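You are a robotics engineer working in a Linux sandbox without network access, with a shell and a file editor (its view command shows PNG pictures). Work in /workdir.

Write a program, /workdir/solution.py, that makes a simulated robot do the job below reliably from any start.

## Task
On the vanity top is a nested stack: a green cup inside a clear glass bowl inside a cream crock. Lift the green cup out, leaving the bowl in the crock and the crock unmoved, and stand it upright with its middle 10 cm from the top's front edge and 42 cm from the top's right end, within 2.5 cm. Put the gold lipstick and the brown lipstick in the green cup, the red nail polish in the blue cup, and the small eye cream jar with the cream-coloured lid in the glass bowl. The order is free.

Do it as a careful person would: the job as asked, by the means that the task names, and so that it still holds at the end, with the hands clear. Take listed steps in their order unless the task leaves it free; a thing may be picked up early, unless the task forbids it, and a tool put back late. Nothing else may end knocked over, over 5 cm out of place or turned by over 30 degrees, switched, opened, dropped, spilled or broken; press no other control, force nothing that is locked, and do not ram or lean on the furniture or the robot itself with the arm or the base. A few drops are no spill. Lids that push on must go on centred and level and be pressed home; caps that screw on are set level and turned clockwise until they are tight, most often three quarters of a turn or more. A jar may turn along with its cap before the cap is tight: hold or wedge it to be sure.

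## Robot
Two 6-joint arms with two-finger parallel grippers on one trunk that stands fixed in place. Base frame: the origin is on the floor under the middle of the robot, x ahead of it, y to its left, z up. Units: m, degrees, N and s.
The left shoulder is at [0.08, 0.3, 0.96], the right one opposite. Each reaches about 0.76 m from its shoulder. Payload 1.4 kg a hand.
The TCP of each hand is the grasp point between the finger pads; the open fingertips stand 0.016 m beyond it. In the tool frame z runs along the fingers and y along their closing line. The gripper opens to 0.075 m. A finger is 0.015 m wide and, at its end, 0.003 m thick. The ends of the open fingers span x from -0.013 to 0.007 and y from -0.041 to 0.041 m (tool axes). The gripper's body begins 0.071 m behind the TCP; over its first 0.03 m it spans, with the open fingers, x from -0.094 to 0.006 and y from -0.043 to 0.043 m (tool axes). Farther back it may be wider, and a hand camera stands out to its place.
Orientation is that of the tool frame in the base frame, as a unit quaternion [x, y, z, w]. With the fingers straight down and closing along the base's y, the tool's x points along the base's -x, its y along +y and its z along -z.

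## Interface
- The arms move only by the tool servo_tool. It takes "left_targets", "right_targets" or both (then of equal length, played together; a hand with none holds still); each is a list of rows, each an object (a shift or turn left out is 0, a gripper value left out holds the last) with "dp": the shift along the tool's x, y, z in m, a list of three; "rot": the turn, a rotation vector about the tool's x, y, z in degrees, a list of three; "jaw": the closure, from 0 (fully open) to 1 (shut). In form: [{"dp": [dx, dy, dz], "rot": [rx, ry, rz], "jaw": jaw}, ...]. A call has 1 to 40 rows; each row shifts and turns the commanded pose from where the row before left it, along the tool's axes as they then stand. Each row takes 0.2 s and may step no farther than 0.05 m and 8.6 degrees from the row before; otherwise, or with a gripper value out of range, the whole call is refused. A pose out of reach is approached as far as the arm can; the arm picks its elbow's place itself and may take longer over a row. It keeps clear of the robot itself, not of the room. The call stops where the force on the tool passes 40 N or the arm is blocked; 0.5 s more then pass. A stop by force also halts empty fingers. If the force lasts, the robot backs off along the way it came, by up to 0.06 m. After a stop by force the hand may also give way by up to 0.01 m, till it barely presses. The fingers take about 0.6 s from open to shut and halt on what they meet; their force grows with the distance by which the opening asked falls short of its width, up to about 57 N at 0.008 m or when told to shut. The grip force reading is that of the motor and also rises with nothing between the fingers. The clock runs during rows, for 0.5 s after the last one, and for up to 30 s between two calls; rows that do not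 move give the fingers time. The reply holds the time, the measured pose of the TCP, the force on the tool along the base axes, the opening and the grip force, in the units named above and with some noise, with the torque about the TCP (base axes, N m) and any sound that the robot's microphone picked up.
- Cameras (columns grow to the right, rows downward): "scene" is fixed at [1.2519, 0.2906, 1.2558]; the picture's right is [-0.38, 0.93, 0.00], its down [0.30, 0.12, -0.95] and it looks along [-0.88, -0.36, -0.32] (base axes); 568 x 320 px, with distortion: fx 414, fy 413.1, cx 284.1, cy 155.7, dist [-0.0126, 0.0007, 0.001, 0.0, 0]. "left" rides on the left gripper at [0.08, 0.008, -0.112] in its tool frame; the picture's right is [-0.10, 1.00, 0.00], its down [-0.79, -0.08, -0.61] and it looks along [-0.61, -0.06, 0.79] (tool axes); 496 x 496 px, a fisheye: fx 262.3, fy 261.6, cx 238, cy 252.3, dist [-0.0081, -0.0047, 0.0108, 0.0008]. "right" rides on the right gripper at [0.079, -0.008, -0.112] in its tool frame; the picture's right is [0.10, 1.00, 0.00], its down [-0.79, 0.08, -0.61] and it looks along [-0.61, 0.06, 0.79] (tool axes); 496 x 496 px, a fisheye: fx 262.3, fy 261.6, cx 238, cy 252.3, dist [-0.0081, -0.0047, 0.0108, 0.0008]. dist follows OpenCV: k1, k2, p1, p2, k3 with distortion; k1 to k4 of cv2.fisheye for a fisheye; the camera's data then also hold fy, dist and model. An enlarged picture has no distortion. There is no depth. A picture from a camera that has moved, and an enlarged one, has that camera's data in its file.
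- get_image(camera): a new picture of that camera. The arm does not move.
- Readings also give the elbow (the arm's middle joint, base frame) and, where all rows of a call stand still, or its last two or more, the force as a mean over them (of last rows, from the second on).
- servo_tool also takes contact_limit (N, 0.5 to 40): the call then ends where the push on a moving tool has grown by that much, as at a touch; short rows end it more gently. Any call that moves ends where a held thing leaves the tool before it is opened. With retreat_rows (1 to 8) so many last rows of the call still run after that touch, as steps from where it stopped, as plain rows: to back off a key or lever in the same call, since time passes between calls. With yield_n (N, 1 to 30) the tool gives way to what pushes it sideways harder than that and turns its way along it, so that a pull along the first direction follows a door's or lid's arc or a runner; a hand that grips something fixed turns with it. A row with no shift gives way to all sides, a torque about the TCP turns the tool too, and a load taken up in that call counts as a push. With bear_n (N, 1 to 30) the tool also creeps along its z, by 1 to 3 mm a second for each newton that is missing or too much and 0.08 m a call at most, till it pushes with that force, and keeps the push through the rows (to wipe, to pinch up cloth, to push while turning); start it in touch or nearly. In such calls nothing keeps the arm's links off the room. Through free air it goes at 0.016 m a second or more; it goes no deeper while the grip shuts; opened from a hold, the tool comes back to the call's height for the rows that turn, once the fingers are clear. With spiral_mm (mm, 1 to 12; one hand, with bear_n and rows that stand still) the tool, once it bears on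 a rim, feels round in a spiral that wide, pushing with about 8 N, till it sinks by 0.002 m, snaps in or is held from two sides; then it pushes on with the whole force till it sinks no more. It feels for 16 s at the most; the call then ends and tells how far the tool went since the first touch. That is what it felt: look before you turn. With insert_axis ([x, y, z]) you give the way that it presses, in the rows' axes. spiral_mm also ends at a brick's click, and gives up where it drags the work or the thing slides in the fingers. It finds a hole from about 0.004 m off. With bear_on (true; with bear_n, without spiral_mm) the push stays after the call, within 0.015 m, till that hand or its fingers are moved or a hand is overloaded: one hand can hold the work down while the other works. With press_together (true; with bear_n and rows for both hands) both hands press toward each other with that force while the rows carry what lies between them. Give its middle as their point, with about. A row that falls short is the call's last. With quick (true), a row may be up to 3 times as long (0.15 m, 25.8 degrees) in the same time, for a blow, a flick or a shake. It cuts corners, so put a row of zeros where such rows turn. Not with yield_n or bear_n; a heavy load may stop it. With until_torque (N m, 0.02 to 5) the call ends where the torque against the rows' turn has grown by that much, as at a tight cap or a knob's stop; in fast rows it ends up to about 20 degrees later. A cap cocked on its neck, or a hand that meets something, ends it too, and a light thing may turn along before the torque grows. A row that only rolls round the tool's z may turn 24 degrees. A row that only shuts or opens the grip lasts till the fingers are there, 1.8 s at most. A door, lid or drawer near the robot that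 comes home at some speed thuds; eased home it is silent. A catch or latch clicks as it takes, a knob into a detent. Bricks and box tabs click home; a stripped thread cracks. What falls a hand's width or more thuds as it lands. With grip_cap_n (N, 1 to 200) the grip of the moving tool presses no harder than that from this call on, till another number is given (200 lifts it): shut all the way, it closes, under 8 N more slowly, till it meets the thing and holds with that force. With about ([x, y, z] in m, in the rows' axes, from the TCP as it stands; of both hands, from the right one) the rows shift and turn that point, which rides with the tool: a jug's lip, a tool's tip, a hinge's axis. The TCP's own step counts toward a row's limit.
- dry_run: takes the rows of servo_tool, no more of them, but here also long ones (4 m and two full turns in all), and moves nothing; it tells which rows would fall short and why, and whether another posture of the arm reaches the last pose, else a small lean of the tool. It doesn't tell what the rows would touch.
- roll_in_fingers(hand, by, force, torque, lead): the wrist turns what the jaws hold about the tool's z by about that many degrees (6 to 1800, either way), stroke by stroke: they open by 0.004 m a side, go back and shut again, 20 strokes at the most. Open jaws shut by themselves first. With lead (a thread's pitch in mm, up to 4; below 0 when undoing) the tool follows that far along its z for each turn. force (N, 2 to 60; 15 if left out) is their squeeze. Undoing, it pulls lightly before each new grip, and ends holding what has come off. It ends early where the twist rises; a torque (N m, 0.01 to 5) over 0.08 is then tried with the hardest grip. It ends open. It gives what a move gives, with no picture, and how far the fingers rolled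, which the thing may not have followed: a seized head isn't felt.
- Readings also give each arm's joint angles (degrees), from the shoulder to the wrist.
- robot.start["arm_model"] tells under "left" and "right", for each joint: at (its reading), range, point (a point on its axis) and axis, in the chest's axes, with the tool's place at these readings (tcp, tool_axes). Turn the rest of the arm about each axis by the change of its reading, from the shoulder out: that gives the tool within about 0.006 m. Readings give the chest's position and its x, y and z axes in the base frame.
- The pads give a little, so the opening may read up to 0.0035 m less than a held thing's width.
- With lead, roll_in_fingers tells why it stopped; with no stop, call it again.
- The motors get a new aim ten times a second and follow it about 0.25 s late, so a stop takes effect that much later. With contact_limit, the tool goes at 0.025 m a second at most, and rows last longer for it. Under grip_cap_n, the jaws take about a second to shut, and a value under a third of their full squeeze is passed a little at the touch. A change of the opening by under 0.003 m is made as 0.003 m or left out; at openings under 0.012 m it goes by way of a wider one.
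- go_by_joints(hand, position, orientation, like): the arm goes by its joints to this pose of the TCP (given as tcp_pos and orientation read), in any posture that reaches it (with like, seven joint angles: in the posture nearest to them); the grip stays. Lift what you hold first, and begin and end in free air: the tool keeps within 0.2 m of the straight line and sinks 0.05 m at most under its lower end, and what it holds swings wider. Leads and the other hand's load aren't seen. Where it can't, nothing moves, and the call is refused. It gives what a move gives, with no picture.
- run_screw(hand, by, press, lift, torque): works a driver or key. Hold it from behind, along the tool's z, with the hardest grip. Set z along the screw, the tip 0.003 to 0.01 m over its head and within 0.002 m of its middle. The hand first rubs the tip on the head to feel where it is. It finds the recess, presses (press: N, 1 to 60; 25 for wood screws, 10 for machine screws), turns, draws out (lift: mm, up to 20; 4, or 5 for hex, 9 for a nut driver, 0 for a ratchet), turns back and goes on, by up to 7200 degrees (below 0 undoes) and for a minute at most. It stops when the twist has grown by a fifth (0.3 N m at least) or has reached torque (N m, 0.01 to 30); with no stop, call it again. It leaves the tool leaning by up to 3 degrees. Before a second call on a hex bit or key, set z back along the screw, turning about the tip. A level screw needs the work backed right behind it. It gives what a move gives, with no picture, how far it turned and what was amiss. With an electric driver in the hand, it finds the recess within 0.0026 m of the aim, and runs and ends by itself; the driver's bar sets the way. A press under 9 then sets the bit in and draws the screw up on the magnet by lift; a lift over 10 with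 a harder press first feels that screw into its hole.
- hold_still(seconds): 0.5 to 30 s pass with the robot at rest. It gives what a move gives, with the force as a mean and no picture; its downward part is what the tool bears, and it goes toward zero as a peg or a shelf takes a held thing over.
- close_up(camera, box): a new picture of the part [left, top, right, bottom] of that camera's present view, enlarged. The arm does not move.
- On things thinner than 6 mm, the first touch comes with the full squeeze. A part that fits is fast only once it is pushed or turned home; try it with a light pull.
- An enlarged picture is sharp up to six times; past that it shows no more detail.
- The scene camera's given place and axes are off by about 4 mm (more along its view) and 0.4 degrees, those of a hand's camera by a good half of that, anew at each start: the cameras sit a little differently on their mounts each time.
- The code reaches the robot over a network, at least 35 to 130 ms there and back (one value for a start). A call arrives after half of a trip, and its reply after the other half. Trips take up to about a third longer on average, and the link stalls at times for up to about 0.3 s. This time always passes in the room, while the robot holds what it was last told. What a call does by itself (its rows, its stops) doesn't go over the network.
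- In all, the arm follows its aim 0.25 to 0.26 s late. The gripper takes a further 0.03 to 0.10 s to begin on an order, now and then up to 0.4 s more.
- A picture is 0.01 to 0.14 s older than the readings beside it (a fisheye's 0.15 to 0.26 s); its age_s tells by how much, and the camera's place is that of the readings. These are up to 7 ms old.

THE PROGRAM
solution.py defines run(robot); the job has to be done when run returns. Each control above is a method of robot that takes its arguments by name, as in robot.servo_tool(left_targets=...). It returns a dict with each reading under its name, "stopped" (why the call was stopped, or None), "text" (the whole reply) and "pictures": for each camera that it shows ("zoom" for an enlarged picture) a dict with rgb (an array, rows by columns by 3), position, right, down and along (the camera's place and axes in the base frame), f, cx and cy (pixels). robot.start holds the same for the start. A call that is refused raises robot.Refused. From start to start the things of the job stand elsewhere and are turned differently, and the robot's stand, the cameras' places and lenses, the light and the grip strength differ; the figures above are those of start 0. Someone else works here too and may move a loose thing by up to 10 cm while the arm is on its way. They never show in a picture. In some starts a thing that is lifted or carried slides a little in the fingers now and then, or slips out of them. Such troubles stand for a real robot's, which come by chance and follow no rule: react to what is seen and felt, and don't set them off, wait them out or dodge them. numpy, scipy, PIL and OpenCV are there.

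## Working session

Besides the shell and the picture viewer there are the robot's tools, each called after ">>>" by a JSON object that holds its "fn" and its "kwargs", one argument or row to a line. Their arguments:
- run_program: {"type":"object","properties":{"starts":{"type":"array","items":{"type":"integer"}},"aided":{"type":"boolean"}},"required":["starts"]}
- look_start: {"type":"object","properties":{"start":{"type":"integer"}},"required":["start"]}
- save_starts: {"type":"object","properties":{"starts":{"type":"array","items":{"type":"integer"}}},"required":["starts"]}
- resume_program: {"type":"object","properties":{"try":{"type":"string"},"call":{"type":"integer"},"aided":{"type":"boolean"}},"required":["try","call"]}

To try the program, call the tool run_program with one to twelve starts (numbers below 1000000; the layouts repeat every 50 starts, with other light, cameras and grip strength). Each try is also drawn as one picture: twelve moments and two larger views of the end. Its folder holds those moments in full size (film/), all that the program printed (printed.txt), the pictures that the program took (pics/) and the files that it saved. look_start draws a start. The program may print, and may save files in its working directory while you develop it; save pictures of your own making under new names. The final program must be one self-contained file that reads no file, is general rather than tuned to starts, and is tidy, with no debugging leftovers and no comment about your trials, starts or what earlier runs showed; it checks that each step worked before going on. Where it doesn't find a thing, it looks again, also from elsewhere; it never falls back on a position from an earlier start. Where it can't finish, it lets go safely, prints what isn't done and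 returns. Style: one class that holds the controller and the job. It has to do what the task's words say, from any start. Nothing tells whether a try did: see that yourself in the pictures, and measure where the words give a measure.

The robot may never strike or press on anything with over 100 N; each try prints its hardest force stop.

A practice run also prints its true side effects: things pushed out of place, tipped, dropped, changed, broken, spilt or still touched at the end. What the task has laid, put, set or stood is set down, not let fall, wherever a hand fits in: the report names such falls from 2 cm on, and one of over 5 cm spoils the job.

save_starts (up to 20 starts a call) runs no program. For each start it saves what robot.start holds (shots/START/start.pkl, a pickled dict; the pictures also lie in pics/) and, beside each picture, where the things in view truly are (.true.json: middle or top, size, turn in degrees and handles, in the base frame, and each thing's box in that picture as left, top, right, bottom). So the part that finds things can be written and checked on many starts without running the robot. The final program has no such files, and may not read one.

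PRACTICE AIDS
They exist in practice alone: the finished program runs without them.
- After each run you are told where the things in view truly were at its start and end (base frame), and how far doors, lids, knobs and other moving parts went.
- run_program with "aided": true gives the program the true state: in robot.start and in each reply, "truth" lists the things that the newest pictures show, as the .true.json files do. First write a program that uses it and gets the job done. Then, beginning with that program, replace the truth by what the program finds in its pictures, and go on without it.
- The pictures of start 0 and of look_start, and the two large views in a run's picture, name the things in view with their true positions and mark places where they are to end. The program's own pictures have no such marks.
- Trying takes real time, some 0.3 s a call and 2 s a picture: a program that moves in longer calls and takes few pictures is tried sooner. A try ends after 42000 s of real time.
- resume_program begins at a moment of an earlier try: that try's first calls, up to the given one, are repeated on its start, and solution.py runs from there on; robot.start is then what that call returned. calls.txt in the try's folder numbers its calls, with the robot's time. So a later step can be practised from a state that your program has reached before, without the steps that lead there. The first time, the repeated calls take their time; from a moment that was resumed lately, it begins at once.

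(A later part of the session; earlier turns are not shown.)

```bash
cd /workdir/dev; sed -n 1,400p job.py
```

```text
GOAL = np.array([0.10, 0.42, 0.0])
# heights of the grip on the thing, the point of the pads that meets its axis, and the opening before
GRIPS = {
    "green cup": Record(heights=(0.068, 0.077), pad=(-0.002, 0.0, 0.005), opening=WIDE),
    "gold lipstick": Record(heights=(0.052, 0.061), pad=(0.0, 0.0, 0.006), opening=0.048),
    "brown lipstick": Record(heights=(0.052, 0.061), pad=(0.0, 0.0, 0.006), opening=0.048),
    "nail polish": Record(heights=(0.058,), pad=(0.0, 0.0, 0.006), opening=0.046),
    "jar": Record(heights=(0.030,), pad=(0.0, 0.0, 0.005), opening=0.064),
}
GRIP_FORCE = 25
RELEASE = 0.008
PLAY = 0.005
CONVINCING = 0.55
CHORES = {"nail polish": "blue cup", "green cup": None, "gold lipstick": "green cup",
          "brown lipstick": "green cup", "jar": "crock"}
PLACES = {None: "at its place", "blue cup": "in the blue cup", "green cup": "in the green cup",
          "crock": "in the glass bowl"}
STRIKING = ["blue cup", "nail polish", "gold lipstick", "brown lipstick"]
NAMES = ["crock", "green cup", *STRIKING, "jar"]


def spot_of(place):
    return place.body.pos + place.body.rot @ place.offset


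class VanityJob:
    def __init__(self, robot):
        self.robot = robot
        self.arms = [make_arm(robot.start, name) for name in ("left", "right")]
        self.scene = make_view(robot.start["pictures"]["scene"]).camera
        self.scene.name = "scene"
        self.belief = make_belief((self.scene, [0.005] * 3 + [0.007] * 3),
                                  *((arm, [PLAY] * 6 + [0.045] * 6 + [0.004] * 3) for arm in self.arms))
        self.things, self.top, self.whites, self.busy = {}, None, {}, self.arms[0]
        self.tries = dict.fromkeys(CHORES, 0)
        self.read(robot.start)
        for arm in self.arms:
            arm.sent = arm.seen_at = arm.angles

    # Moving the arms

    def read(self, reply):
        for arm in self.arms:
            angles = np.radians(reply[arm.name + "_joint angles"])[JOINTS]
            read = frame(reply[arm.name + "_tcp_pos"], Rotation.from_quat(reply[arm.name + "_orientation"]).as_matrix())
            tool, jacobian, _ = chain(arm, angles, true=False)
            weighted = jacobian.T * [25, 25, 25, 0.25, 0.25, 0.25]
            arm.angles = angles + np.linalg.solve(weighted @ jacobian + np.eye(6), weighted @ difference(read, tool))
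            arm.opening = reply[arm.name + "_width"]

    def anchor(self, arm, angles):
        """Go to a posture by an absolute command, from which later rows are reckoned."""
        pose = chain(arm, angles, true=False)[0]
        self.read(self.robot.go_by_joints(hand=arm.name, position=pose[:3, 3].tolist(),
                                          orientation=Rotation.from_matrix(pose[:3, :3]).as_quat().tolist(),
                                          like=np.insert(np.degrees(angles), 2, 0.0).tolist()))
        arm.sent, arm.anchored = angles, True

    def send(self, arm, commands, jaw=None, **options):
        """Play joint commands as rows of the tool servo."""
        commands = np.vstack([arm.sent, commands])
        poses = chain(arm, commands, true=False)[0]
        strides = np.linalg.norm(difference(poses[1:], poses[:-1]).reshape(-1, 2, 3), axis=2) / [0.035, 0.11]
        commands = np.vstack([np.linspace(start, end, 2 + int(stride.max()))[1:]
                              for start, end, stride in zip(commands, commands[1:], strides)])
        poses = chain(arm, np.vstack([arm.sent, commands]), true=False)[0]
        steps = np.linalg.inv(poses[:-1]) @ poses[1:]
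        rows = [{"dp": step[:3, 3].tolist(), "rot": np.degrees(rotvec_of(step[:3, :3])).tolist()} for step in steps]
        if jaw is not None:
            rows[0]["jaw"] = jaw
        for k in range(0, len(rows), 40):
            reply = self.robot.servo_tool(**{arm.name + "_targets": rows[k:k + 40]}, **options)
            self.read(reply)
            arm.sent = commands[:k + 40][-1]
            if reply["stopped"]:
                arm.sent, arm.anchored = arm.angles, False
                raise RuntimeError(f"the {arm.name} arm stopped: {reply['stopped']}")
        if arm.held and arm.opening < arm.grasp.width - 0.006:
            raise RuntimeError(f"the {arm.held.name} has left the fingers")

    def drive(self, arm, path, pace=0.025):
        """Follow joint waypoints, leading each joint by what its friction and the load hold back."""
        commands, here = [], arm.angles
        lead = arm.sent - arm.angles - arm.load * sag(arm, here)
        for goal in path:
            move, grip = goal - here, friction(arm, goal)
            way = np.sign(move) * (np.abs(move) > 0.001)
            stuck = np.clip(way * lead, grip, 1.6 * grip) if np.abs(move).max() < 0.015 else grip
            lead = np.where(way == 0, np.clip(lead, -0.7 * grip, 0.7 * grip), way * stuck)
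            tools = chain(arm, np.linspace(here, goal, 9))[0]
            stride = np.linalg.norm(difference(tools[1:], tools[:-1]).reshape(-1, 2, 3), axis=2).max(axis=0)
            count = max(8 * stride[0] / pace, 8 * stride[1] / 0.09, np.abs(move).max() / (4 * pace))
            steps = np.linspace(here, goal, 2 + int(count))[1:]
            commands += list(steps + lead + arm.load * sag(arm, steps))
            here = goal
        self.send(arm, np.clip(commands + commands[-1:] * 2, arm.low - 0.02, arm.high + 0.04))
        if way[ELBOW]:
            self.learn_lag(arm, lead, way != 0)

    @staticmethod
    def learn_lag(arm, lead, moved):
        """Put what the joints lag beyond `lead` down to the load, and to the servo's aim falling short of ours."""
        causes, doubt = np.c_[sag(arm, arm.angles), stretch(arm)], np.diag([arm.load_doubt, 0.001 ** 2])
        lag = arm.sent - arm.angles - lead - arm.load * causes[:, 0]
        spread = causes[moved] @ doubt @ causes[moved].T + 0.005 ** 2 * np.eye(moved.sum())
        gain = doubt @ causes[moved].T @ np.linalg.inv(spread)
        more, short = gain @ lag[moved]
        arm.load, arm.sent = np.clip(arm.load + more, 0.0, 6.0), arm.sent - short * causes[:, 1]
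        arm.load_doubt *= 1 - gain[0] @ causes[moved, 0]

    def slide(self, arm, poses, pace=0.008):
        """Move the tool through poses that lie close together."""
        self.drive(arm, [reach(arm, pose) for pose in poses], pace)

    def settle(self, arm, pose, tolerance=0.0012, nudges=6):
        """Nudge the tool onto a pose; the last millimetres with the wrist, whose steps are finest."""
        goal = reach(arm, pose)
        for nudge in range(nudges):
            tool, jacobian, _ = chain(arm, arm.angles)
            error = difference(chain(arm, goal)[0], tool)
            off = np.abs(error[:3] @ tool[:3, :3])
            if nudge > 1 and off.max() > 0.012:
                raise RuntimeError(f"something is in the way of the {arm.name} hand")
            if off[:2].max() > 0.007 or off[2] > 0.002 + tolerance or np.linalg.norm(error[3:]) > 0.05:
                self.drive(arm, [goal], 0.008)
            elif off[0] > 1.5 * tolerance or off[1] > tolerance:
                wrist = np.linalg.lstsq(jacobian[:3, 3:5], error[:3], rcond=None)[0]
                self.drive(arm, [arm.angles + np.r_[0, 0, 0, wrist, 0]])
            else:
                return

    def jaws(self, arm, opening):
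        self.send(arm, [arm.sent] * (7 if opening == 0 else 3), jaw=1 - opening / WIDE, grip_cap_n=GRIP_FORCE)

    def room(self, opening, without=None, load=None, landing=0.0, grazing=0.0):
        """What a hand has to keep clear of; its load may come closer to the top by `landing`, its tips by `grazing`."""
        for thing in self.things.values():
            if thing.within:
                set_pose(thing, pose_of(self.things[thing.within]) @ thing.seat)
        things = [thing for thing in self.things.values()
                  if not without or without.name not in (thing.name, thing.within)]
        return Record(opening=opening, things=things, top=self.top, floor=TOP_Z, landing=landing, grazing=grazing,
                      load=np.zeros((0, 3)) if load is None else load)

    def room_for(self, arm):
        return self.room(arm.opening, arm.held, carried(arm.grasp.seat, skin(arm.held)) if arm.held else None)

    def travel(self, arm, goal):
        if np.abs(goal - arm.angles).max() > 0.03:
            path = route(arm, goal, self.room_for(arm))
            if path is None:
                raise RuntimeError(f"no free way for the {arm.name} arm")
            self.drive(arm, path)

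    def park(self, but=None):
        for arm in self.arms:
            if arm is not but:
                self.travel(arm, parked(arm))

    def raise_hands(self):
        for arm in self.arms:
            self.slide(arm, strokes(tool_of(arm)[None], 0.1 * UP, [4.0])[0, 1:], pace=0.025)
            self.anchor(arm, parked(arm))

    # Seeing

    def loose_things(self):
        """The things that rest in the open, rather than in a hand or in the vessel that they are meant for."""
        held = [arm.held.name for arm in self.arms if arm.held]
        return [thing for thing in self.things.values() if not thing.within and thing.name not in held]

    def landmarks(self, but=None):
        return [thing for thing in self.loose_things() if not thing.lost and thing.name != but]

    def missing(self):
        return [name for name in NAMES if name not in self.things or self.things[name].lost]

    def middle(self):
        return np.mean([thing.pos for thing in self.loose_things()] or WORK_AREA, axis=0) * [1, 1, 0] + TOP_Z * UP

    def scene_view(self):
        """A picture from the fixed camera, enlarged about the things once any is known."""
        if self.things:
            whole = make_view(self.robot.start["pictures"]["scene"], self.scene)
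            margin = 0.16 if self.missing() else 0.06
            around = box((-margin, margin), (-margin, margin), (0.0, 0.1))
            spots = project(whole, np.vstack([thing.pos + around for thing in self.things.values()]))
            corners = np.clip([spots.min(axis=0), spots.max(axis=0)], 0, whole.clear.shape[::-1]).astype(int)
            picture = self.robot.close_up(camera="scene", box=corners.ravel().tolist())["pictures"]["zoom"]
        else:
            picture = self.robot.get_image(camera="scene")["pictures"]["scene"]
        view = make_view(picture, self.scene)
        balance(view, white_of(view, self.middle()))
        self.register(view)
        return view

    def hand_view(self, arm):
        """A picture from the hand, without the hand itself; its camera is where the arm's model expects it."""
        view = make_view(self.robot.get_image(camera=arm.name)["pictures"][arm.name])
        tool = tool_of(arm)
        set_pose(view.camera, tool @ arm.lens)
        balance(view, self.whites.setdefault(arm.name, white_of(view, self.middle())))
        if not arm.calibrated and arm.opening > WIDE - 0.002:
            self.calibrate_lens(arm, view)
            set_pose(view.camera, tool @ arm.lens)
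        mask_solids(view, [carried(tool, solid) for solid in hand_solids(arm.opening)], 3)
        self.expect(arm, view, PLAY)
        return view

    def expect(self, arm, view, play):
        """Enter a hand's camera in the belief, tied to its arm's errors, of which the play changes with posture."""
        kept = 0.85 * np.exp(-np.linalg.norm(arm.angles - arm.seen_at))
        fading = np.r_[[kept] * 6, [1.0] * 9]
        arm.errors, arm.seen_at = fading * arm.errors, arm.angles
        admit(self.belief, arm, [play * np.sqrt(1 - kept ** 2)] * 6 + [5e-4] * 6 + [1e-4] * 3, arm, np.diag(fading))
        tool, jacobian, _ = chain(arm, arm.angles)
        camera = set_pose(view.camera, tool @ arm.lens)
        jacobian = np.c_[jacobian, jacobian, np.eye(6, 3)]
        jacobian[:3] += np.cross(jacobian[3:].T, camera.pos - tool[:3, 3]).T
        admit(self.belief, camera, [3e-4] * 3 + [1e-3] * 3, arm, jacobian)

    @staticmethod
    def calibrate_lens(arm, view):
        """Find the camera's true place on the hand from where it sees the open fingertips."""
        fingers = Record(name="fingers", pos=np.zeros(3), opening=arm.opening, trace=trace_fingers)
        camera = set_pose(view.camera, arm.lens)
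        fit([view], [fingers], make_belief((camera, [0.0025] * 3 + [0.002] * 3)), [12, 8, 5, 3, 3])
        edges = edge_evidence(view, fingers, [], 2)
        if (edges.strength.max(axis=1) > 0.3).mean() > 0.7:
            arm.lens, arm.calibrated = pose_of(camera), True

    def register(self, view, astray=0.0, needed=None):
        """Update the belief from the things that a picture bears out, if they outweigh those that it doesn't."""
        landmarks = self.landmarks()
        for thing in landmarks:
            loosen(self.belief, thing, on_top(0.003 if thing is needed else 0.0005))
        before = [(body, dict(vars(body))) for body in (self.belief, *self.belief.bodies.values())]
        things = landmarks
        for _ in range(2):
            fit([view], things, self.belief, [24] * (astray > 0) + [16, 10, 6, 4, 3], landmarks,
                aim_roughly(view, things, astray) if astray else None)
            shares = [agreement(view, thing, self.landmarks(thing.name)) for thing in landmarks]
            seen, borne = np.reshape(shares, (-1, 2)).T
            view.found = {t.name: (a, b) for t, a, b in zip(landmarks, seen, borne)}  #dbg
            fitting = [thing for thing, stray in zip(landmarks, (seen > 0.2) & (borne < 0.4)) if not stray]
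            convincing = seen @ (borne > 0.5) >= 0.5 * seen.sum() and (not needed or self.shows(view, needed))
            if convincing and len(fitting) >= len(things):
                return True
            for body, state in before:
                vars(body).update(state)
            things = fitting
        return False

    def shows(self, view, thing):
        """Whether a picture bears a thing out well enough to act on; false alarms make the test more lenient."""
        seen, borne = agreement(view, thing, self.landmarks(thing.name))
        return seen > 0.15 and borne > max(0.62 - 0.1 * thing.alarms, 0.4)

    def glance(self, arm, needed=None):
        """A picture from the hand at close quarters, or None if it doesn't fit what is known."""
        view = self.hand_view(arm)
        if arm.held:
            self.check_hold(arm, view)
        for astray in (0.0, 0.05, 0.1) if needed else (0.0,):
            if astray > 0.05:
                self.expect(arm, view, 0.02)
            if self.register(view, astray, needed):
                return view
        return None

    def doubt(self, view):
        """Give up the things that a picture contradicts or shows better elsewhere; nested things go together."""
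        found = [(thing, *agreement(view, thing, self.landmarks(thing.name))) for thing in self.landmarks()]
        for thing, seen, borne in found:
            thing.lost = seen > 0.4 and borne < 0.3
            if self.top and not thing.lost and seen > 0.2 and borne < 0.75:
                rival = self.search_top([view], thing.name)
                if rival.score > max(borne + 0.05, 0.7):
                    thing.lost = np.linalg.norm(rival.thing.pos - thing.pos) > 0.015
        pair = [thing for thing, _, _ in found if thing.name in ("green cup", "crock")]
        if len(pair) == 2 and np.linalg.norm((pair[0].pos - pair[1].pos)[:2]) < 0.025:
            pair[0].lost = pair[1].lost = pair[0].lost or pair[1].lost

    def look(self, arm, needed=None):
        """Make sure that the things in sight, above all the one that is needed, are about where they are expected."""
        if needed:
            needed.lost = False
        expected = self.landmarks()
        view = self.glance(arm, needed)
        if view:
            self.doubt(view)
        elif needed:
            needed.lost = True
        for thing in expected:
            if thing.lost and (thing is needed or not thing.alarms):
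                thing.alarms += 1
                raise RuntimeError(f"the {thing.name} is not where it was")

    def check_hold(self, arm, view):
        """Find whether the held thing has slid or swung in the fingers, then leave it out of the picture."""
        tool, grasp, others = tool_of(arm), arm.grasp, self.landmarks()
        pad = tool @ frame(grasp.pad)
        slide, pivot = choices(np.arange(-0.02, 0.0101, 0.002), np.arange(-36, 37, 3))
        slips = pad @ spun(1, pivot) @ frame(-grasp.pad) @ grasp.seat @ frame(slide[:, None] * UP)
        likeliest = slips[likeness(view, arm.held, slips[:, :3, 3], slips[:, :3, 2]).argmax()]
        fits = []
        for pose in (tool @ grasp.seat, likeliest):
            thing = set_pose(changed(arm.held), pose)
            modes = np.kron(np.eye(2), tool[:3, :3])
            modes[:3, 3:] = np.cross(tool[:3, :3].T, thing.pos - pad[:3, 3]).T
            spread = modes @ np.diag([0.002, 0.0007, 0.002, 0.015, 0.05, 0.015]) ** 2 @ modes.T
            fit([view], [thing], make_belief((thing, spread)), [12, 8, 5, 3, 3], others + [thing])
            seen, borne = agreement(view, thing, others)
            fits.append(Record(pose=pose_of(thing), borne=borne * (seen > 0.25), amount=seen * borne))
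        best, slipped = fits
        if slipped.borne > max(best.borne + 0.1, 0.85) and slipped.amount > best.amount:
            best = slipped
        view.hold = best.borne  #dbg
        if best.borne > 0.8:
            grasp.seat = np.linalg.inv(tool) @ best.pose
        set_pose(arm.held, tool @ grasp.seat)
        mask_solids(view, [carried(pose_of(arm.held), skin(arm.held))], 4)

    def overview(self, arm, focus, earlier):
        """Look down on `focus` from a place that differs from those of the earlier views."""
        targets = [thing.pos + 0.03 * UP for thing in self.loose_things()] or list(WORK_AREA)
        if not self.top:
            targets += list(self.middle() + box([-0.22, -0.1], [-0.15, 0.0, 0.2], [0.0]))
        self.park(but=arm)
        self.travel(arm, viewpoint(arm, self.room(WIDE), focus, np.array(targets), earlier))
        if not arm.calibrated or arm.opening < WIDE - 0.002:
            self.jaws(arm, WIDE)
        known = arm.name in self.whites
        view = self.hand_view(arm)
        if not (known and self.register(view)):
            self.expect(arm, view, 0.03 if known else PLAY)
            if not self.register(view, 0.17) and len(self.landmarks()) > 2:
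                return None
        return view

    def search_top(self, views, name, lying=False):
        """Search the free part of the top for a thing."""
        model, others = make_thing(name, UP), self.landmarks(name)
        if self.top:
            offsets = box(np.arange(0.02, CLUTTER.inward, 0.004), np.arange(0.02, 0.62, 0.004), [0.0])
            spots = carried(pose_of(self.top), offsets)
        else:
            spots = box(*(np.arange(low, high + 1e-6, 0.004) for low, high in WORK_AREA.T))
        for other in others:
            spots = spots[distance(spots + 0.02 * UP, other, solid=True) > 0.6 * model.radius]
        return search(views, model, resting(model, spots, lying), others)

    def enter(self, thing, spread):
        known = self.things.setdefault(thing.name, thing)
        stayed = np.linalg.norm(middle_of(known) - middle_of(thing)) < 0.015
        vars(known).update(vars(thing), alarms=known.alarms * stayed)
        admit(self.belief, known, spread)

    def search_vessel(self, views, name):
        """Tell whether a thing shows in the vessel that it is meant for, and note how it leans there."""
        thing, vessel = self.things.get(name), self.things.get(CHORES.get(name))
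        for view in views if thing and vessel and not vessel.lost else []:
            patch = peek(view, name, vessel)
            if patch is not None:
                foot = thing.seat[:3, 3] if thing.within else VESSELS[vessel.name].floor * UP
                thing.within, thing.seat, thing.lost = vessel.name, frame(foot, pointing(unit(patch - foot))), False
                return True
        return False

    def seek(self, views, name):
        """Seek a thing in its vessel, else standing or lying on the top; seek the green cup in the bowl as well."""
        if not self.search_vessel(views, name):
            found = other = self.search_top(views, name)
            if self.top and name in PATCHES and found.score < 0.8:
                other = self.search_top(views, name, lying=True)
            elif name == "green cup" and "crock" not in self.missing() and len(views) > 1:
                other = search(views, make_thing(name, UP), nested(self.things["crock"]), self.landmarks())
            if other.score > found.score + 0.05:
                found = other
            if found.score > CONVINCING:
                self.enter(found.thing, np.add(found.spread, on_top(0.01)))

    def account(self, views):
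        """Doubt the things that the newest view contradicts, and seek those that are missing."""
        self.doubt(views[-1])
        sought = self.missing()
        if "green cup" in sought and "crock" in sought:
            stack = self.search_top(views, "stack")
            if stack.score > CONVINCING:
                self.enter(make_thing("crock", stack.thing.pos), on_top(0.02))
                cup = make_thing("green cup", stack.thing.pos + BOWL_FLOOR * UP)
                if not self.tries[cup.name] or support(views, cup, self.landmarks())[1] > 0.75:
                    self.enter(cup, on_top(0.02))
        for name in NAMES if self.top else STRIKING:
            if name in self.missing():
                self.seek(views, name)
        if self.missing() != sought:
            fit(views, self.landmarks(), self.belief, [5, 3, 3])

    def find_top(self, views):
```

View /workdir/runs/029_start148/film.png

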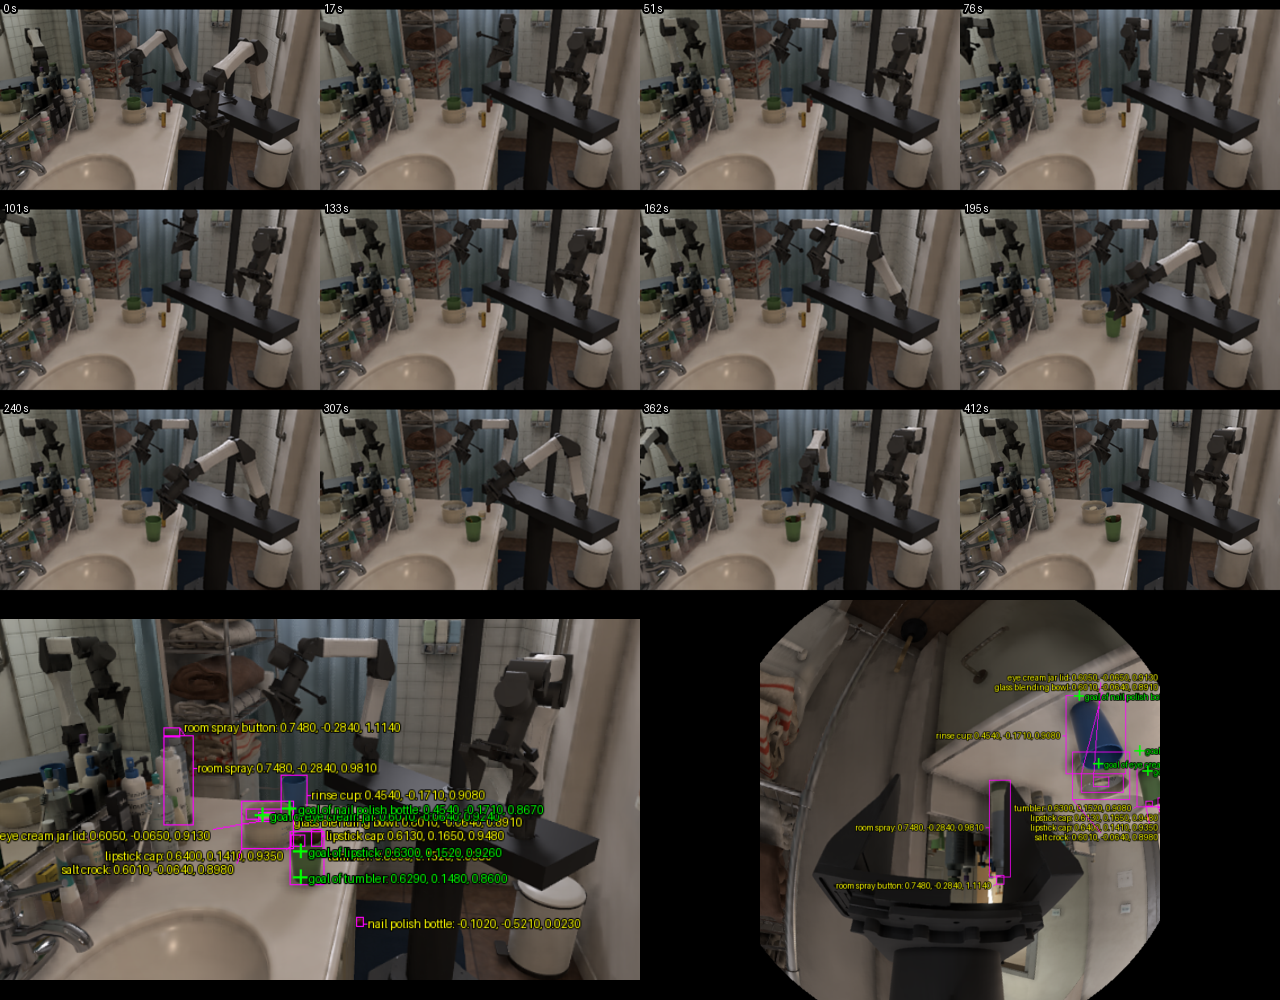

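```bash
cd /workdir/dev; sed -n 400,750p job.py
```

```text
    def find_top(self, views):
        top = find_corner(views, self.landmarks())
        if top:
            fit(views, [top], make_belief((top, [0.01, 0.01, 1e-4, 1e-4, 1e-4, 0.05])), [10, 6, 4, 3], self.landmarks())
            self.top = top
            admit(self.belief, top, [0.01, 0.01, 1e-4, 1e-4, 1e-4, 0.03])
            fit(views, [top], self.belief, [4, 3], self.landmarks())

    def first_survey(self):
        self.account([self.scene_view()])
        views = [self.scene_view()]
        self.account(views)
        for k in range(6):
            view = self.overview(self.arms[1 - k % 2], self.middle(), views)
            views += [view] if view else []
            if not self.top:
                self.find_top(views[1:])
            self.account(views)
            if k and self.top and not self.missing():
                return

    def survey(self, arm, focus):
        """Look the top over, from ever new places for as long as a thing is missing and not given up."""
        views = []
        for k in range(7):
            if k == 1:
                self.park()
                views.append(self.scene_view())
            else:
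                view = self.overview(self.arms[k % 2] if k > 3 else arm, focus, views)
                views += [view] if view else []
            if views:
                self.account(views)
            wanted = [thing for thing in self.things.values() if thing.lost and thing.sought < 7]
            if views and not wanted:
                return
            for thing in wanted:
                thing.sought += 1
                focus = thing.pos

    # Planning

    def place_for(self, thing):
        """Where a thing belongs: on the floor of its vessel, or at the goal on the top."""
        vessel = self.things.get(CHORES[thing.name])
        if vessel:
            return Record(vessel=vessel, body=vessel, offset=VESSELS[vessel.name].floor * UP)
        return Record(vessel=None, body=self.top, offset=GOAL)

    def places_aside(self, thing):
        """A few roomy places on the top, near the robot and away from the goal."""
        offsets = box(np.arange(0.07, 0.25, 0.01), np.arange(0.07, 0.5, 0.01), [0.0])
        spots = carried(pose_of(self.top), offsets)
        gap = np.linalg.norm(offsets - GOAL, axis=1) - 0.07 * (thing.name != "green cup")
        for other in self.loose_things():
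            if other is not thing or not lies(thing):
                gap = np.minimum(gap, distance(spots + 0.01 * UP, other, solid=True))
        far = np.min([np.linalg.norm(spots - arm.points[1], axis=1) for arm in self.arms], axis=0)
        merit = np.minimum(gap - thing.radius, 0.06) - 0.4 * far
        for _ in range(4):
            offset = offsets[merit.argmax()]
            merit[np.linalg.norm(offsets - offset, axis=1) < 0.04] = -np.inf
            yield Record(vessel=None, body=self.top, offset=offset)

    def plan_release(self, arm, thing, hold, place):
        """The cheapest way down to a place with this hold (the tool's pose in the thing's frame)."""
        vessel, spot = place.vessel, spot_of(place)
        ahead = unit(np.cross(hold[:3, 1], UP))
        hold = frame(rot=[ahead, np.cross(UP, ahead), UP]) @ hold
        outward = spot - arm.points[0]
        radii, bearings = choices((0.008, 0.014), np.radians(np.arange(0, 360, 45)))
        offsets = np.r_[np.zeros((1, 3)), np.c_[radii * np.cos(bearings), radii * np.sin(bearings), 0 * radii]]
        tilts = [-36, -28, -21, -14, -7, 0, 7, 14] if vessel else [-12, -9, -6, -3, 0, 3] * (not thing.inverted)
        if thing.name in PATCHES and (not vessel or vessel.radius > thing.height):
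            tilts.append(-90)
        swing, tilt, lean, drop, k = choices(
            (-30, -15, 0, 15, 30), tilts, (0, 12),
            (-0.003, 0.004, 0.01, 0.015, 0.022, 0.034) if vessel else (-0.003,), range(len(offsets) if vessel else 1))
        flat = tilt == -90
        swing = np.where(flat, 3 * swing, swing)
        lift = drop + np.where(flat, thing.radius, profile(thing)[1][0] * np.abs(np.sin(np.radians(tilt))))
        heading = spun(2, np.degrees(np.arctan2(outward[1], outward[0])) + swing)
        feet = offsets[k] - np.outer(flat, [thing.height / 2, 0.0, 0.0])
        resting = frame(spot + lift[:, None] * UP) @ heading @ frame(feet) @ spun(1, -tilt)
        rise = vessel.height - VESSELS[vessel.name].floor + 0.018 - drop if vessel else 0.03 - drop
        base = np.where(flat, 25 - np.abs(swing) / 9, (tilt / (9 if vessel else 2)) ** 2 + (swing / 40) ** 2)
        base += (lean / 12) ** 2 + ((drop + 0.003) / 0.01) ** 2 + (drop / 0.018) ** 4
        if vessel:
            inside = [other for other in self.things.values()
                      if other.within == vessel.name and other.name != thing.name]
            if list(CHORES.values()).count(vessel.name) > len(inside) + 1:
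                base += 10 * (tilt * offsets[k, 0] > -0.05)
            elif not inside:
                base += 6 * (k > 0)
            base[distance(carried(resting, skin(thing)[::3]), vessel).min(axis=1) < 0] = np.inf
            swept = carried(resting, np.outer(np.linspace(0.005, thing.height, 15), UP))
            for other in inside:
                base += ((thing.radius + 0.003 - distance(swept, other).min(axis=1)).clip(0) / 0.0035) ** 2
        paths = strokes(resting, rise[:, None] * UP, lean) @ hold
        width = 2 * np.interp(hold[2, 3], *profile(thing))
        room = self.room(min(width + RELEASE, WIDE), thing, carried(np.linalg.inv(hold), skin(thing)), 0.025, 0.008)
        cost = rate(arm, paths, room, base)
        best = cost.argmin()
        return Record(cost=cost[best], path=frame(-spot) @ paths[best], foot=resting[best, :3, 3] - spot,
                      note=(swing[best], tilt[best], lean[best], drop[best], k[best]),  #dbg
                      touches=drop[best] < 0)

    def grasps(self, arm, thing, anywhere):
        """For each way to hold a thing, the cheapest way in and up; a lying thing swivels as the fingers shut."""
        grip, lying = GRIPS[thing.name], lies(thing)
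        pad = np.array([0.0, 0.0, max(FINGER[-1, 0] - 0.4 * thing.radius, 0.005)] if lying else grip.pad)
        rims = [other.pos[2] + other.height for other in self.landmarks(thing.name)
                if np.linalg.norm((other.pos - thing.pos)[:2]) < other.radius]
        rise = max(rims, default=thing.pos[2] + 0.01) - thing.pos[2] + 0.016
        outward = unit((thing.pos - arm.points[0]) * [1, 1, 0])
        spin, lean, swivel = choices(np.arange(0, 360, 5), (0, 10), (-25, 0, 25) if lying else (0,))
        heights = thing.height * np.array([0.8, 0.5, 0.2]) if anywhere else grip.heights
        for pitch, height in zip(*choices(np.arange(50, 141, 10) if lying else np.arange(10, 83, 4), heights)):
            hold = frame(height * UP) @ spun(1, 180.0 - pitch) @ frame(-pad)
            poses = pose_of(thing) @ spun(2, spin) @ hold @ spun(2, swivel)
            inward, upward = strokes(poses, -0.05 * poses[:, :3, 2], 0 * lean), strokes(poses, rise * UP, lean)
            facing, roll = np.cross(poses[:, :3, 1], UP) @ outward, poses[:, 2, 1]
            base = (pitch / 55) ** 2 + (lean / 10) ** 2 + (roll / 0.2) ** 2 + (swivel / 8) ** 2
            base += abs(height - heights[0]) / 0.009 + 8 * thing.inverted
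            if lying:
                base = np.where(poses[:, 2, 2] < -0.5, base, np.inf)
            else:
                base = np.where(facing > 0.5, base + 4 * (1 - facing), np.inf)
            cost = rate(arm, inward, self.room(grip.opening, thing, grazing=0.004), base)
            load = carried(np.linalg.inv(hold), skin(thing))
            cost = rate(arm, upward, self.room(2 * thing.radius, thing, load, 0.025, 0.004), cost)
            best = cost.argmin()
            yield Record(cost=cost[best], arm=arm, thing=thing, hold=hold, pad=pad, swivel=swivel[best],
                         note=(pitch, height, np.degrees(np.arcsin(roll[best])).round(), swivel[best], lean[best]),  #dbg
                         inward=frame(-thing.pos) @ inward[best], upward=frame(-thing.pos) @ upward[best])

    def plan_grasp(self, thing, place):
        """The grasp that best suits both the picking up and the setting down; a lying thing may go either end first."""
        ways_up = [thing] + [other_end_down(thing)] * lies(thing)
        anywhere = lies(thing) and (not place.vessel or place.vessel.radius > thing.height)
        options = [option for arm in self.arms for way_up in ways_up for option in self.grasps(arm, way_up, anywhere)]
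        chosen, least = None, 60.0 if lies(thing) else np.inf
        for option in sorted(options, key=lambda option: option.cost):
            if option.cost + 1 < least:
                option.release = self.plan_release(option.arm, option.thing, option.hold, place)
                if option.cost + option.release.cost < least:
                    chosen, least = option, option.cost + option.release.cost
        return chosen and changed(chosen, place=place)

    def choose(self, thing):
        """A plan to carry a thing to its place; failing that, to set aside what hinders it, or the thing itself."""
        place = self.place_for(thing)
        ends = np.array([thing.pos, spot_of(place)]) + 0.02 * UP
        gaps = {other.name: distance(ends, other).min() for other in self.landmarks() if other.name in PATCHES}
        movable = [self.things[name] for name in sorted(gaps, key=gaps.get) if gaps[name] < 0.09 and not place.vessel]
        asides = [(load, aside) for load in movable + [thing] for aside in itertools.islice(self.places_aside(load), 2)]
        for load, target in [(thing, place)] + asides:
            plan = self.plan_grasp(load, target)
            if plan:
                return plan
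        raise RuntimeError(f"no way to carry the {thing.name}")

    # Handling

    def pick(self, plan):
        arm, thing, planned = plan.arm, self.things[plan.thing.name], plan.thing.rot[:, 2]
        opening = GRIPS[thing.name].opening
        if plan.thing is not thing:
            self.enter(plan.thing, on_top(0.007))

        def along(path):
            return frame(thing.pos, turn(np.cross(planned, thing.rot[:, 2]))) @ path

        self.park(but=arm)
        self.jaws(arm, opening)
        self.travel(arm, reach(arm, along(plan.inward[-1])))
        self.look(arm, thing)
        self.slide(arm, along(plan.inward[[3, 2]]))
        self.look(arm, thing)
        self.settle(arm, along(plan.inward[2]))
        self.slide(arm, along(plan.inward[[1, 0]]), 0.005)
        self.settle(arm, along(plan.inward[0]), nudges=3)
        self.jaws(arm, 0.0)
        if not 2 * np.interp(plan.hold[2, 3], *profile(thing)) - 0.006 < arm.opening < 2 * thing.radius + 0.003:
            self.jaws(arm, opening)
            thing.lost = True
            raise RuntimeError(f"the fingers missed the {thing.name}")
        seat = spun(2, plan.swivel) @ np.linalg.inv(tool_of(arm)) @ pose_of(thing)
        seat[1, 3] = -seat[1, 2] * plan.hold[2, 3]
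        arm.grasp = Record(seat=seat, width=arm.opening, pad=plan.pad)
        arm.held, arm.load, arm.load_doubt = thing, 0.0, (thing.radius * thing.height / 0.0016) ** 2
        upward = along(plan.upward)
        self.slide(arm, upward[1:3])
        self.slide(arm, upward[3:])
        self.settle(arm, upward[-1], 0.004)
        self.look(arm)

    def way_down(self, arm, place):
        plan = self.plan_release(arm, arm.held, np.linalg.inv(arm.grasp.seat), place)
        if not np.isfinite(plan.cost):
            raise RuntimeError(f"no way to set the {arm.held.name} down")
        return plan

    def put(self, arm, place):
        thing, vessel = arm.held, place.vessel

        def down(stages):
            slid = (plan.path[0] @ arm.grasp.seat)[:3, 3] - plan.foot
            return frame(spot_of(place) - slid) @ plan.path[stages]

        plan = self.way_down(arm, place)
        self.travel(arm, reach(arm, down(4)))
        self.look(arm, vessel)
        plan = self.way_down(arm, place)
        self.settle(arm, down(4), 0.003)
        self.slide(arm, down([3, 2]))
        self.look(arm, vessel)
        self.settle(arm, down(2), 0.002)
        self.slide(arm, down([1]), 0.005)
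        self.settle(arm, down(1), 0.002, nudges=3)
        arm.load_doubt = 0.0
        self.slide(arm, down([0]), 0.004)
        if plan.touches or (tool_of(arm) - down(0))[2, 3] > 0.003:
            arm.load *= not plan.touches
            self.slide(arm, down([0]), 0.002)
        if (tool_of(arm) - down(0))[2, 3] > 0.02:
            raise RuntimeError(f"something is in the way of the {thing.name}")
        self.let_go(arm, place)
        self.back_off(arm)

    def let_go(self, arm, place):
        """Open the fingers; should they jam against a vessel's wall, ease them off it and open them higher up."""
        thing = set_pose(arm.held, tool_of(arm) @ arm.grasp.seat)
        thing.pos[2], thing.lost = spot_of(place)[2], True
        arm.held, arm.load = None, 0.0
        if place.vessel:
            thing.within, thing.seat = place.vessel.name, np.linalg.inv(pose_of(place.vessel)) @ pose_of(thing)
            loosen(self.belief, place.vessel, on_top(0.003))
        else:
            self.enter(at_rest(thing), on_top(0.007))
        opening = min(arm.opening + RELEASE, WIDE)
        for _ in range(3):
            self.jaws(arm, opening)
            if arm.opening > opening - 0.002:
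                return
            self.jaws(arm, arm.opening - 0.003)
            self.slide(arm, [frame(0.006 * UP) @ tool_of(arm)])

    def back_off(self, arm):
        """Note a thing that has left the fingers, and draw the hand back the freest way."""
        if arm.held and arm.opening < arm.grasp.width - 0.006:
            set_pose(arm.held, tool_of(arm) @ arm.grasp.seat)
            arm.held.pos[2], arm.held.lost = TOP_Z, True
            arm.held, arm.load, arm.load_doubt = None, 0.0, 0.0
        tool = tool_of(arm)
        back, rise, lean = choices((0.0, 0.02, 0.04, 0.06), (0.0, 0.02, 0.04, 0.06), (0, 8))
        paths = strokes(np.tile(tool, (len(back), 1, 1)), rise[:, None] * UP - back[:, None] * tool[:3, 2], lean)[:, 1:]
        angles, reached = solve(arm, paths.reshape(-1, 4, 4))
        gaps = np.minimum(*clearances(arm, angles, self.room_for(arm))).reshape(len(paths), -1)
        merit = 3 * gaps.min(axis=1).clip(max=0.005) + gaps.clip(max=0.03).mean(axis=1) - 1e-4 * lean
        merit -= ~reached.reshape(gaps.shape).all(axis=1)
        self.drive(arm, angles.reshape(len(paths), -1, 6)[merit.argmax()], 0.008)
        if not arm.anchored:
            self.anchor(arm, arm.angles)

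    def attempt(self, step, *arguments):
        """Take a step, and tell whether it went through."""
        try:
            step(*arguments)
            return True
        except (RuntimeError, self.robot.Refused) as mishap:
            print(f"Mishap: {mishap}.")
            return False

    def recover(self, arm):
        """Draw back after a mishap and, if the hand is still laden, see what has changed."""
        self.back_off(arm)
        if arm.held:
            self.account([view for view in (self.scene_view(), self.glance(arm)) if view])

    def carry(self, thing):
        """Carry a thing as planned; put it back if it hangs by its end, and aside if its place keeps failing."""
        plan = self.choose(thing)
        arm = self.busy = plan.arm
        thing = self.things[plan.thing.name]
        places = [plan.place] * 3
        origin = Record(vessel=None, body=self.top, offset=(thing.pos - self.top.pos) @ self.top.rot * [1, 1, 0])
        standing = thing.pos[2] < TOP_Z + 0.005
        if not self.attempt(self.pick, plan):
            self.attempt(self.recover, arm)
        elif standing and (arm.grasp.pad - arm.grasp.seat[:3, 3]) @ arm.grasp.seat[:3, 2] > thing.height - 0.002:
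            places.insert(0, origin)
        for place in itertools.chain(places, self.places_aside(thing)):
            if not arm.held:
                return
            if not self.attempt(self.put, arm, place):
                self.attempt(self.recover, arm)

    def let_down(self, arm):
        """As a last resort, lower the held thing where it is and let go of it."""
        tool = tool_of(arm)
        height = carried(tool @ arm.grasp.seat, skin(arm.held))[:, 2].min() - TOP_Z
        self.attempt(self.slide, arm, strokes(tool[None], -height * UP, [0.0])[0, 1:])
        self.let_go(arm, Record(vessel=None, body=arm.held, offset=np.zeros(3)))
        self.back_off(arm)

    # The job

    def done(self, name):
        thing = self.things.get(name)
        if not thing or thing.lost:
            return False
        if CHORES[name]:
            return thing.within == CHORES[name]
        return thing.rot[2, 2] > 0.95 and np.linalg.norm(thing.pos - spot_of(self.place_for(thing))) < 0.015

    def ready(self, name):
        """Whether a thing and its vessel are at hand, and the green cup is out of the way where that matters."""
        if {name, CHORES[name]} & set(self.missing()):
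            return False
        return CHORES[name] not in ("green cup", "crock") or self.done("green cup")

    def next_chore(self):
        """The first thing that can be seen to; after two tries the others take their turn."""
        waiting = [name for name, tries in self.tries.items() if not self.done(name) and self.ready(name) and tries < 8]
        return self.things[min(waiting, key=lambda name: self.tries[name] // 2)] if waiting and self.top else None

    def last_look(self):
        self.park()
        self.account([self.scene_view()])

    def work(self):
        self.raise_hands()
        self.first_survey()
        while thing := self.next_chore():
            self.tries[thing.name] += 1
            self.attempt(self.carry, thing)
            if self.busy.held:
                return self.let_down(self.busy)
            self.attempt(self.survey, self.busy, thing.pos)
            if not self.next_chore():
                self.last_look()

    def run(self):
        self.attempt(self.work)
        self.attempt(self.park)
        for name, vessel in CHORES.items():
            if not self.done(name):
                print(f"Not done: the {name} is not {PLACES[vessel]}.")
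```

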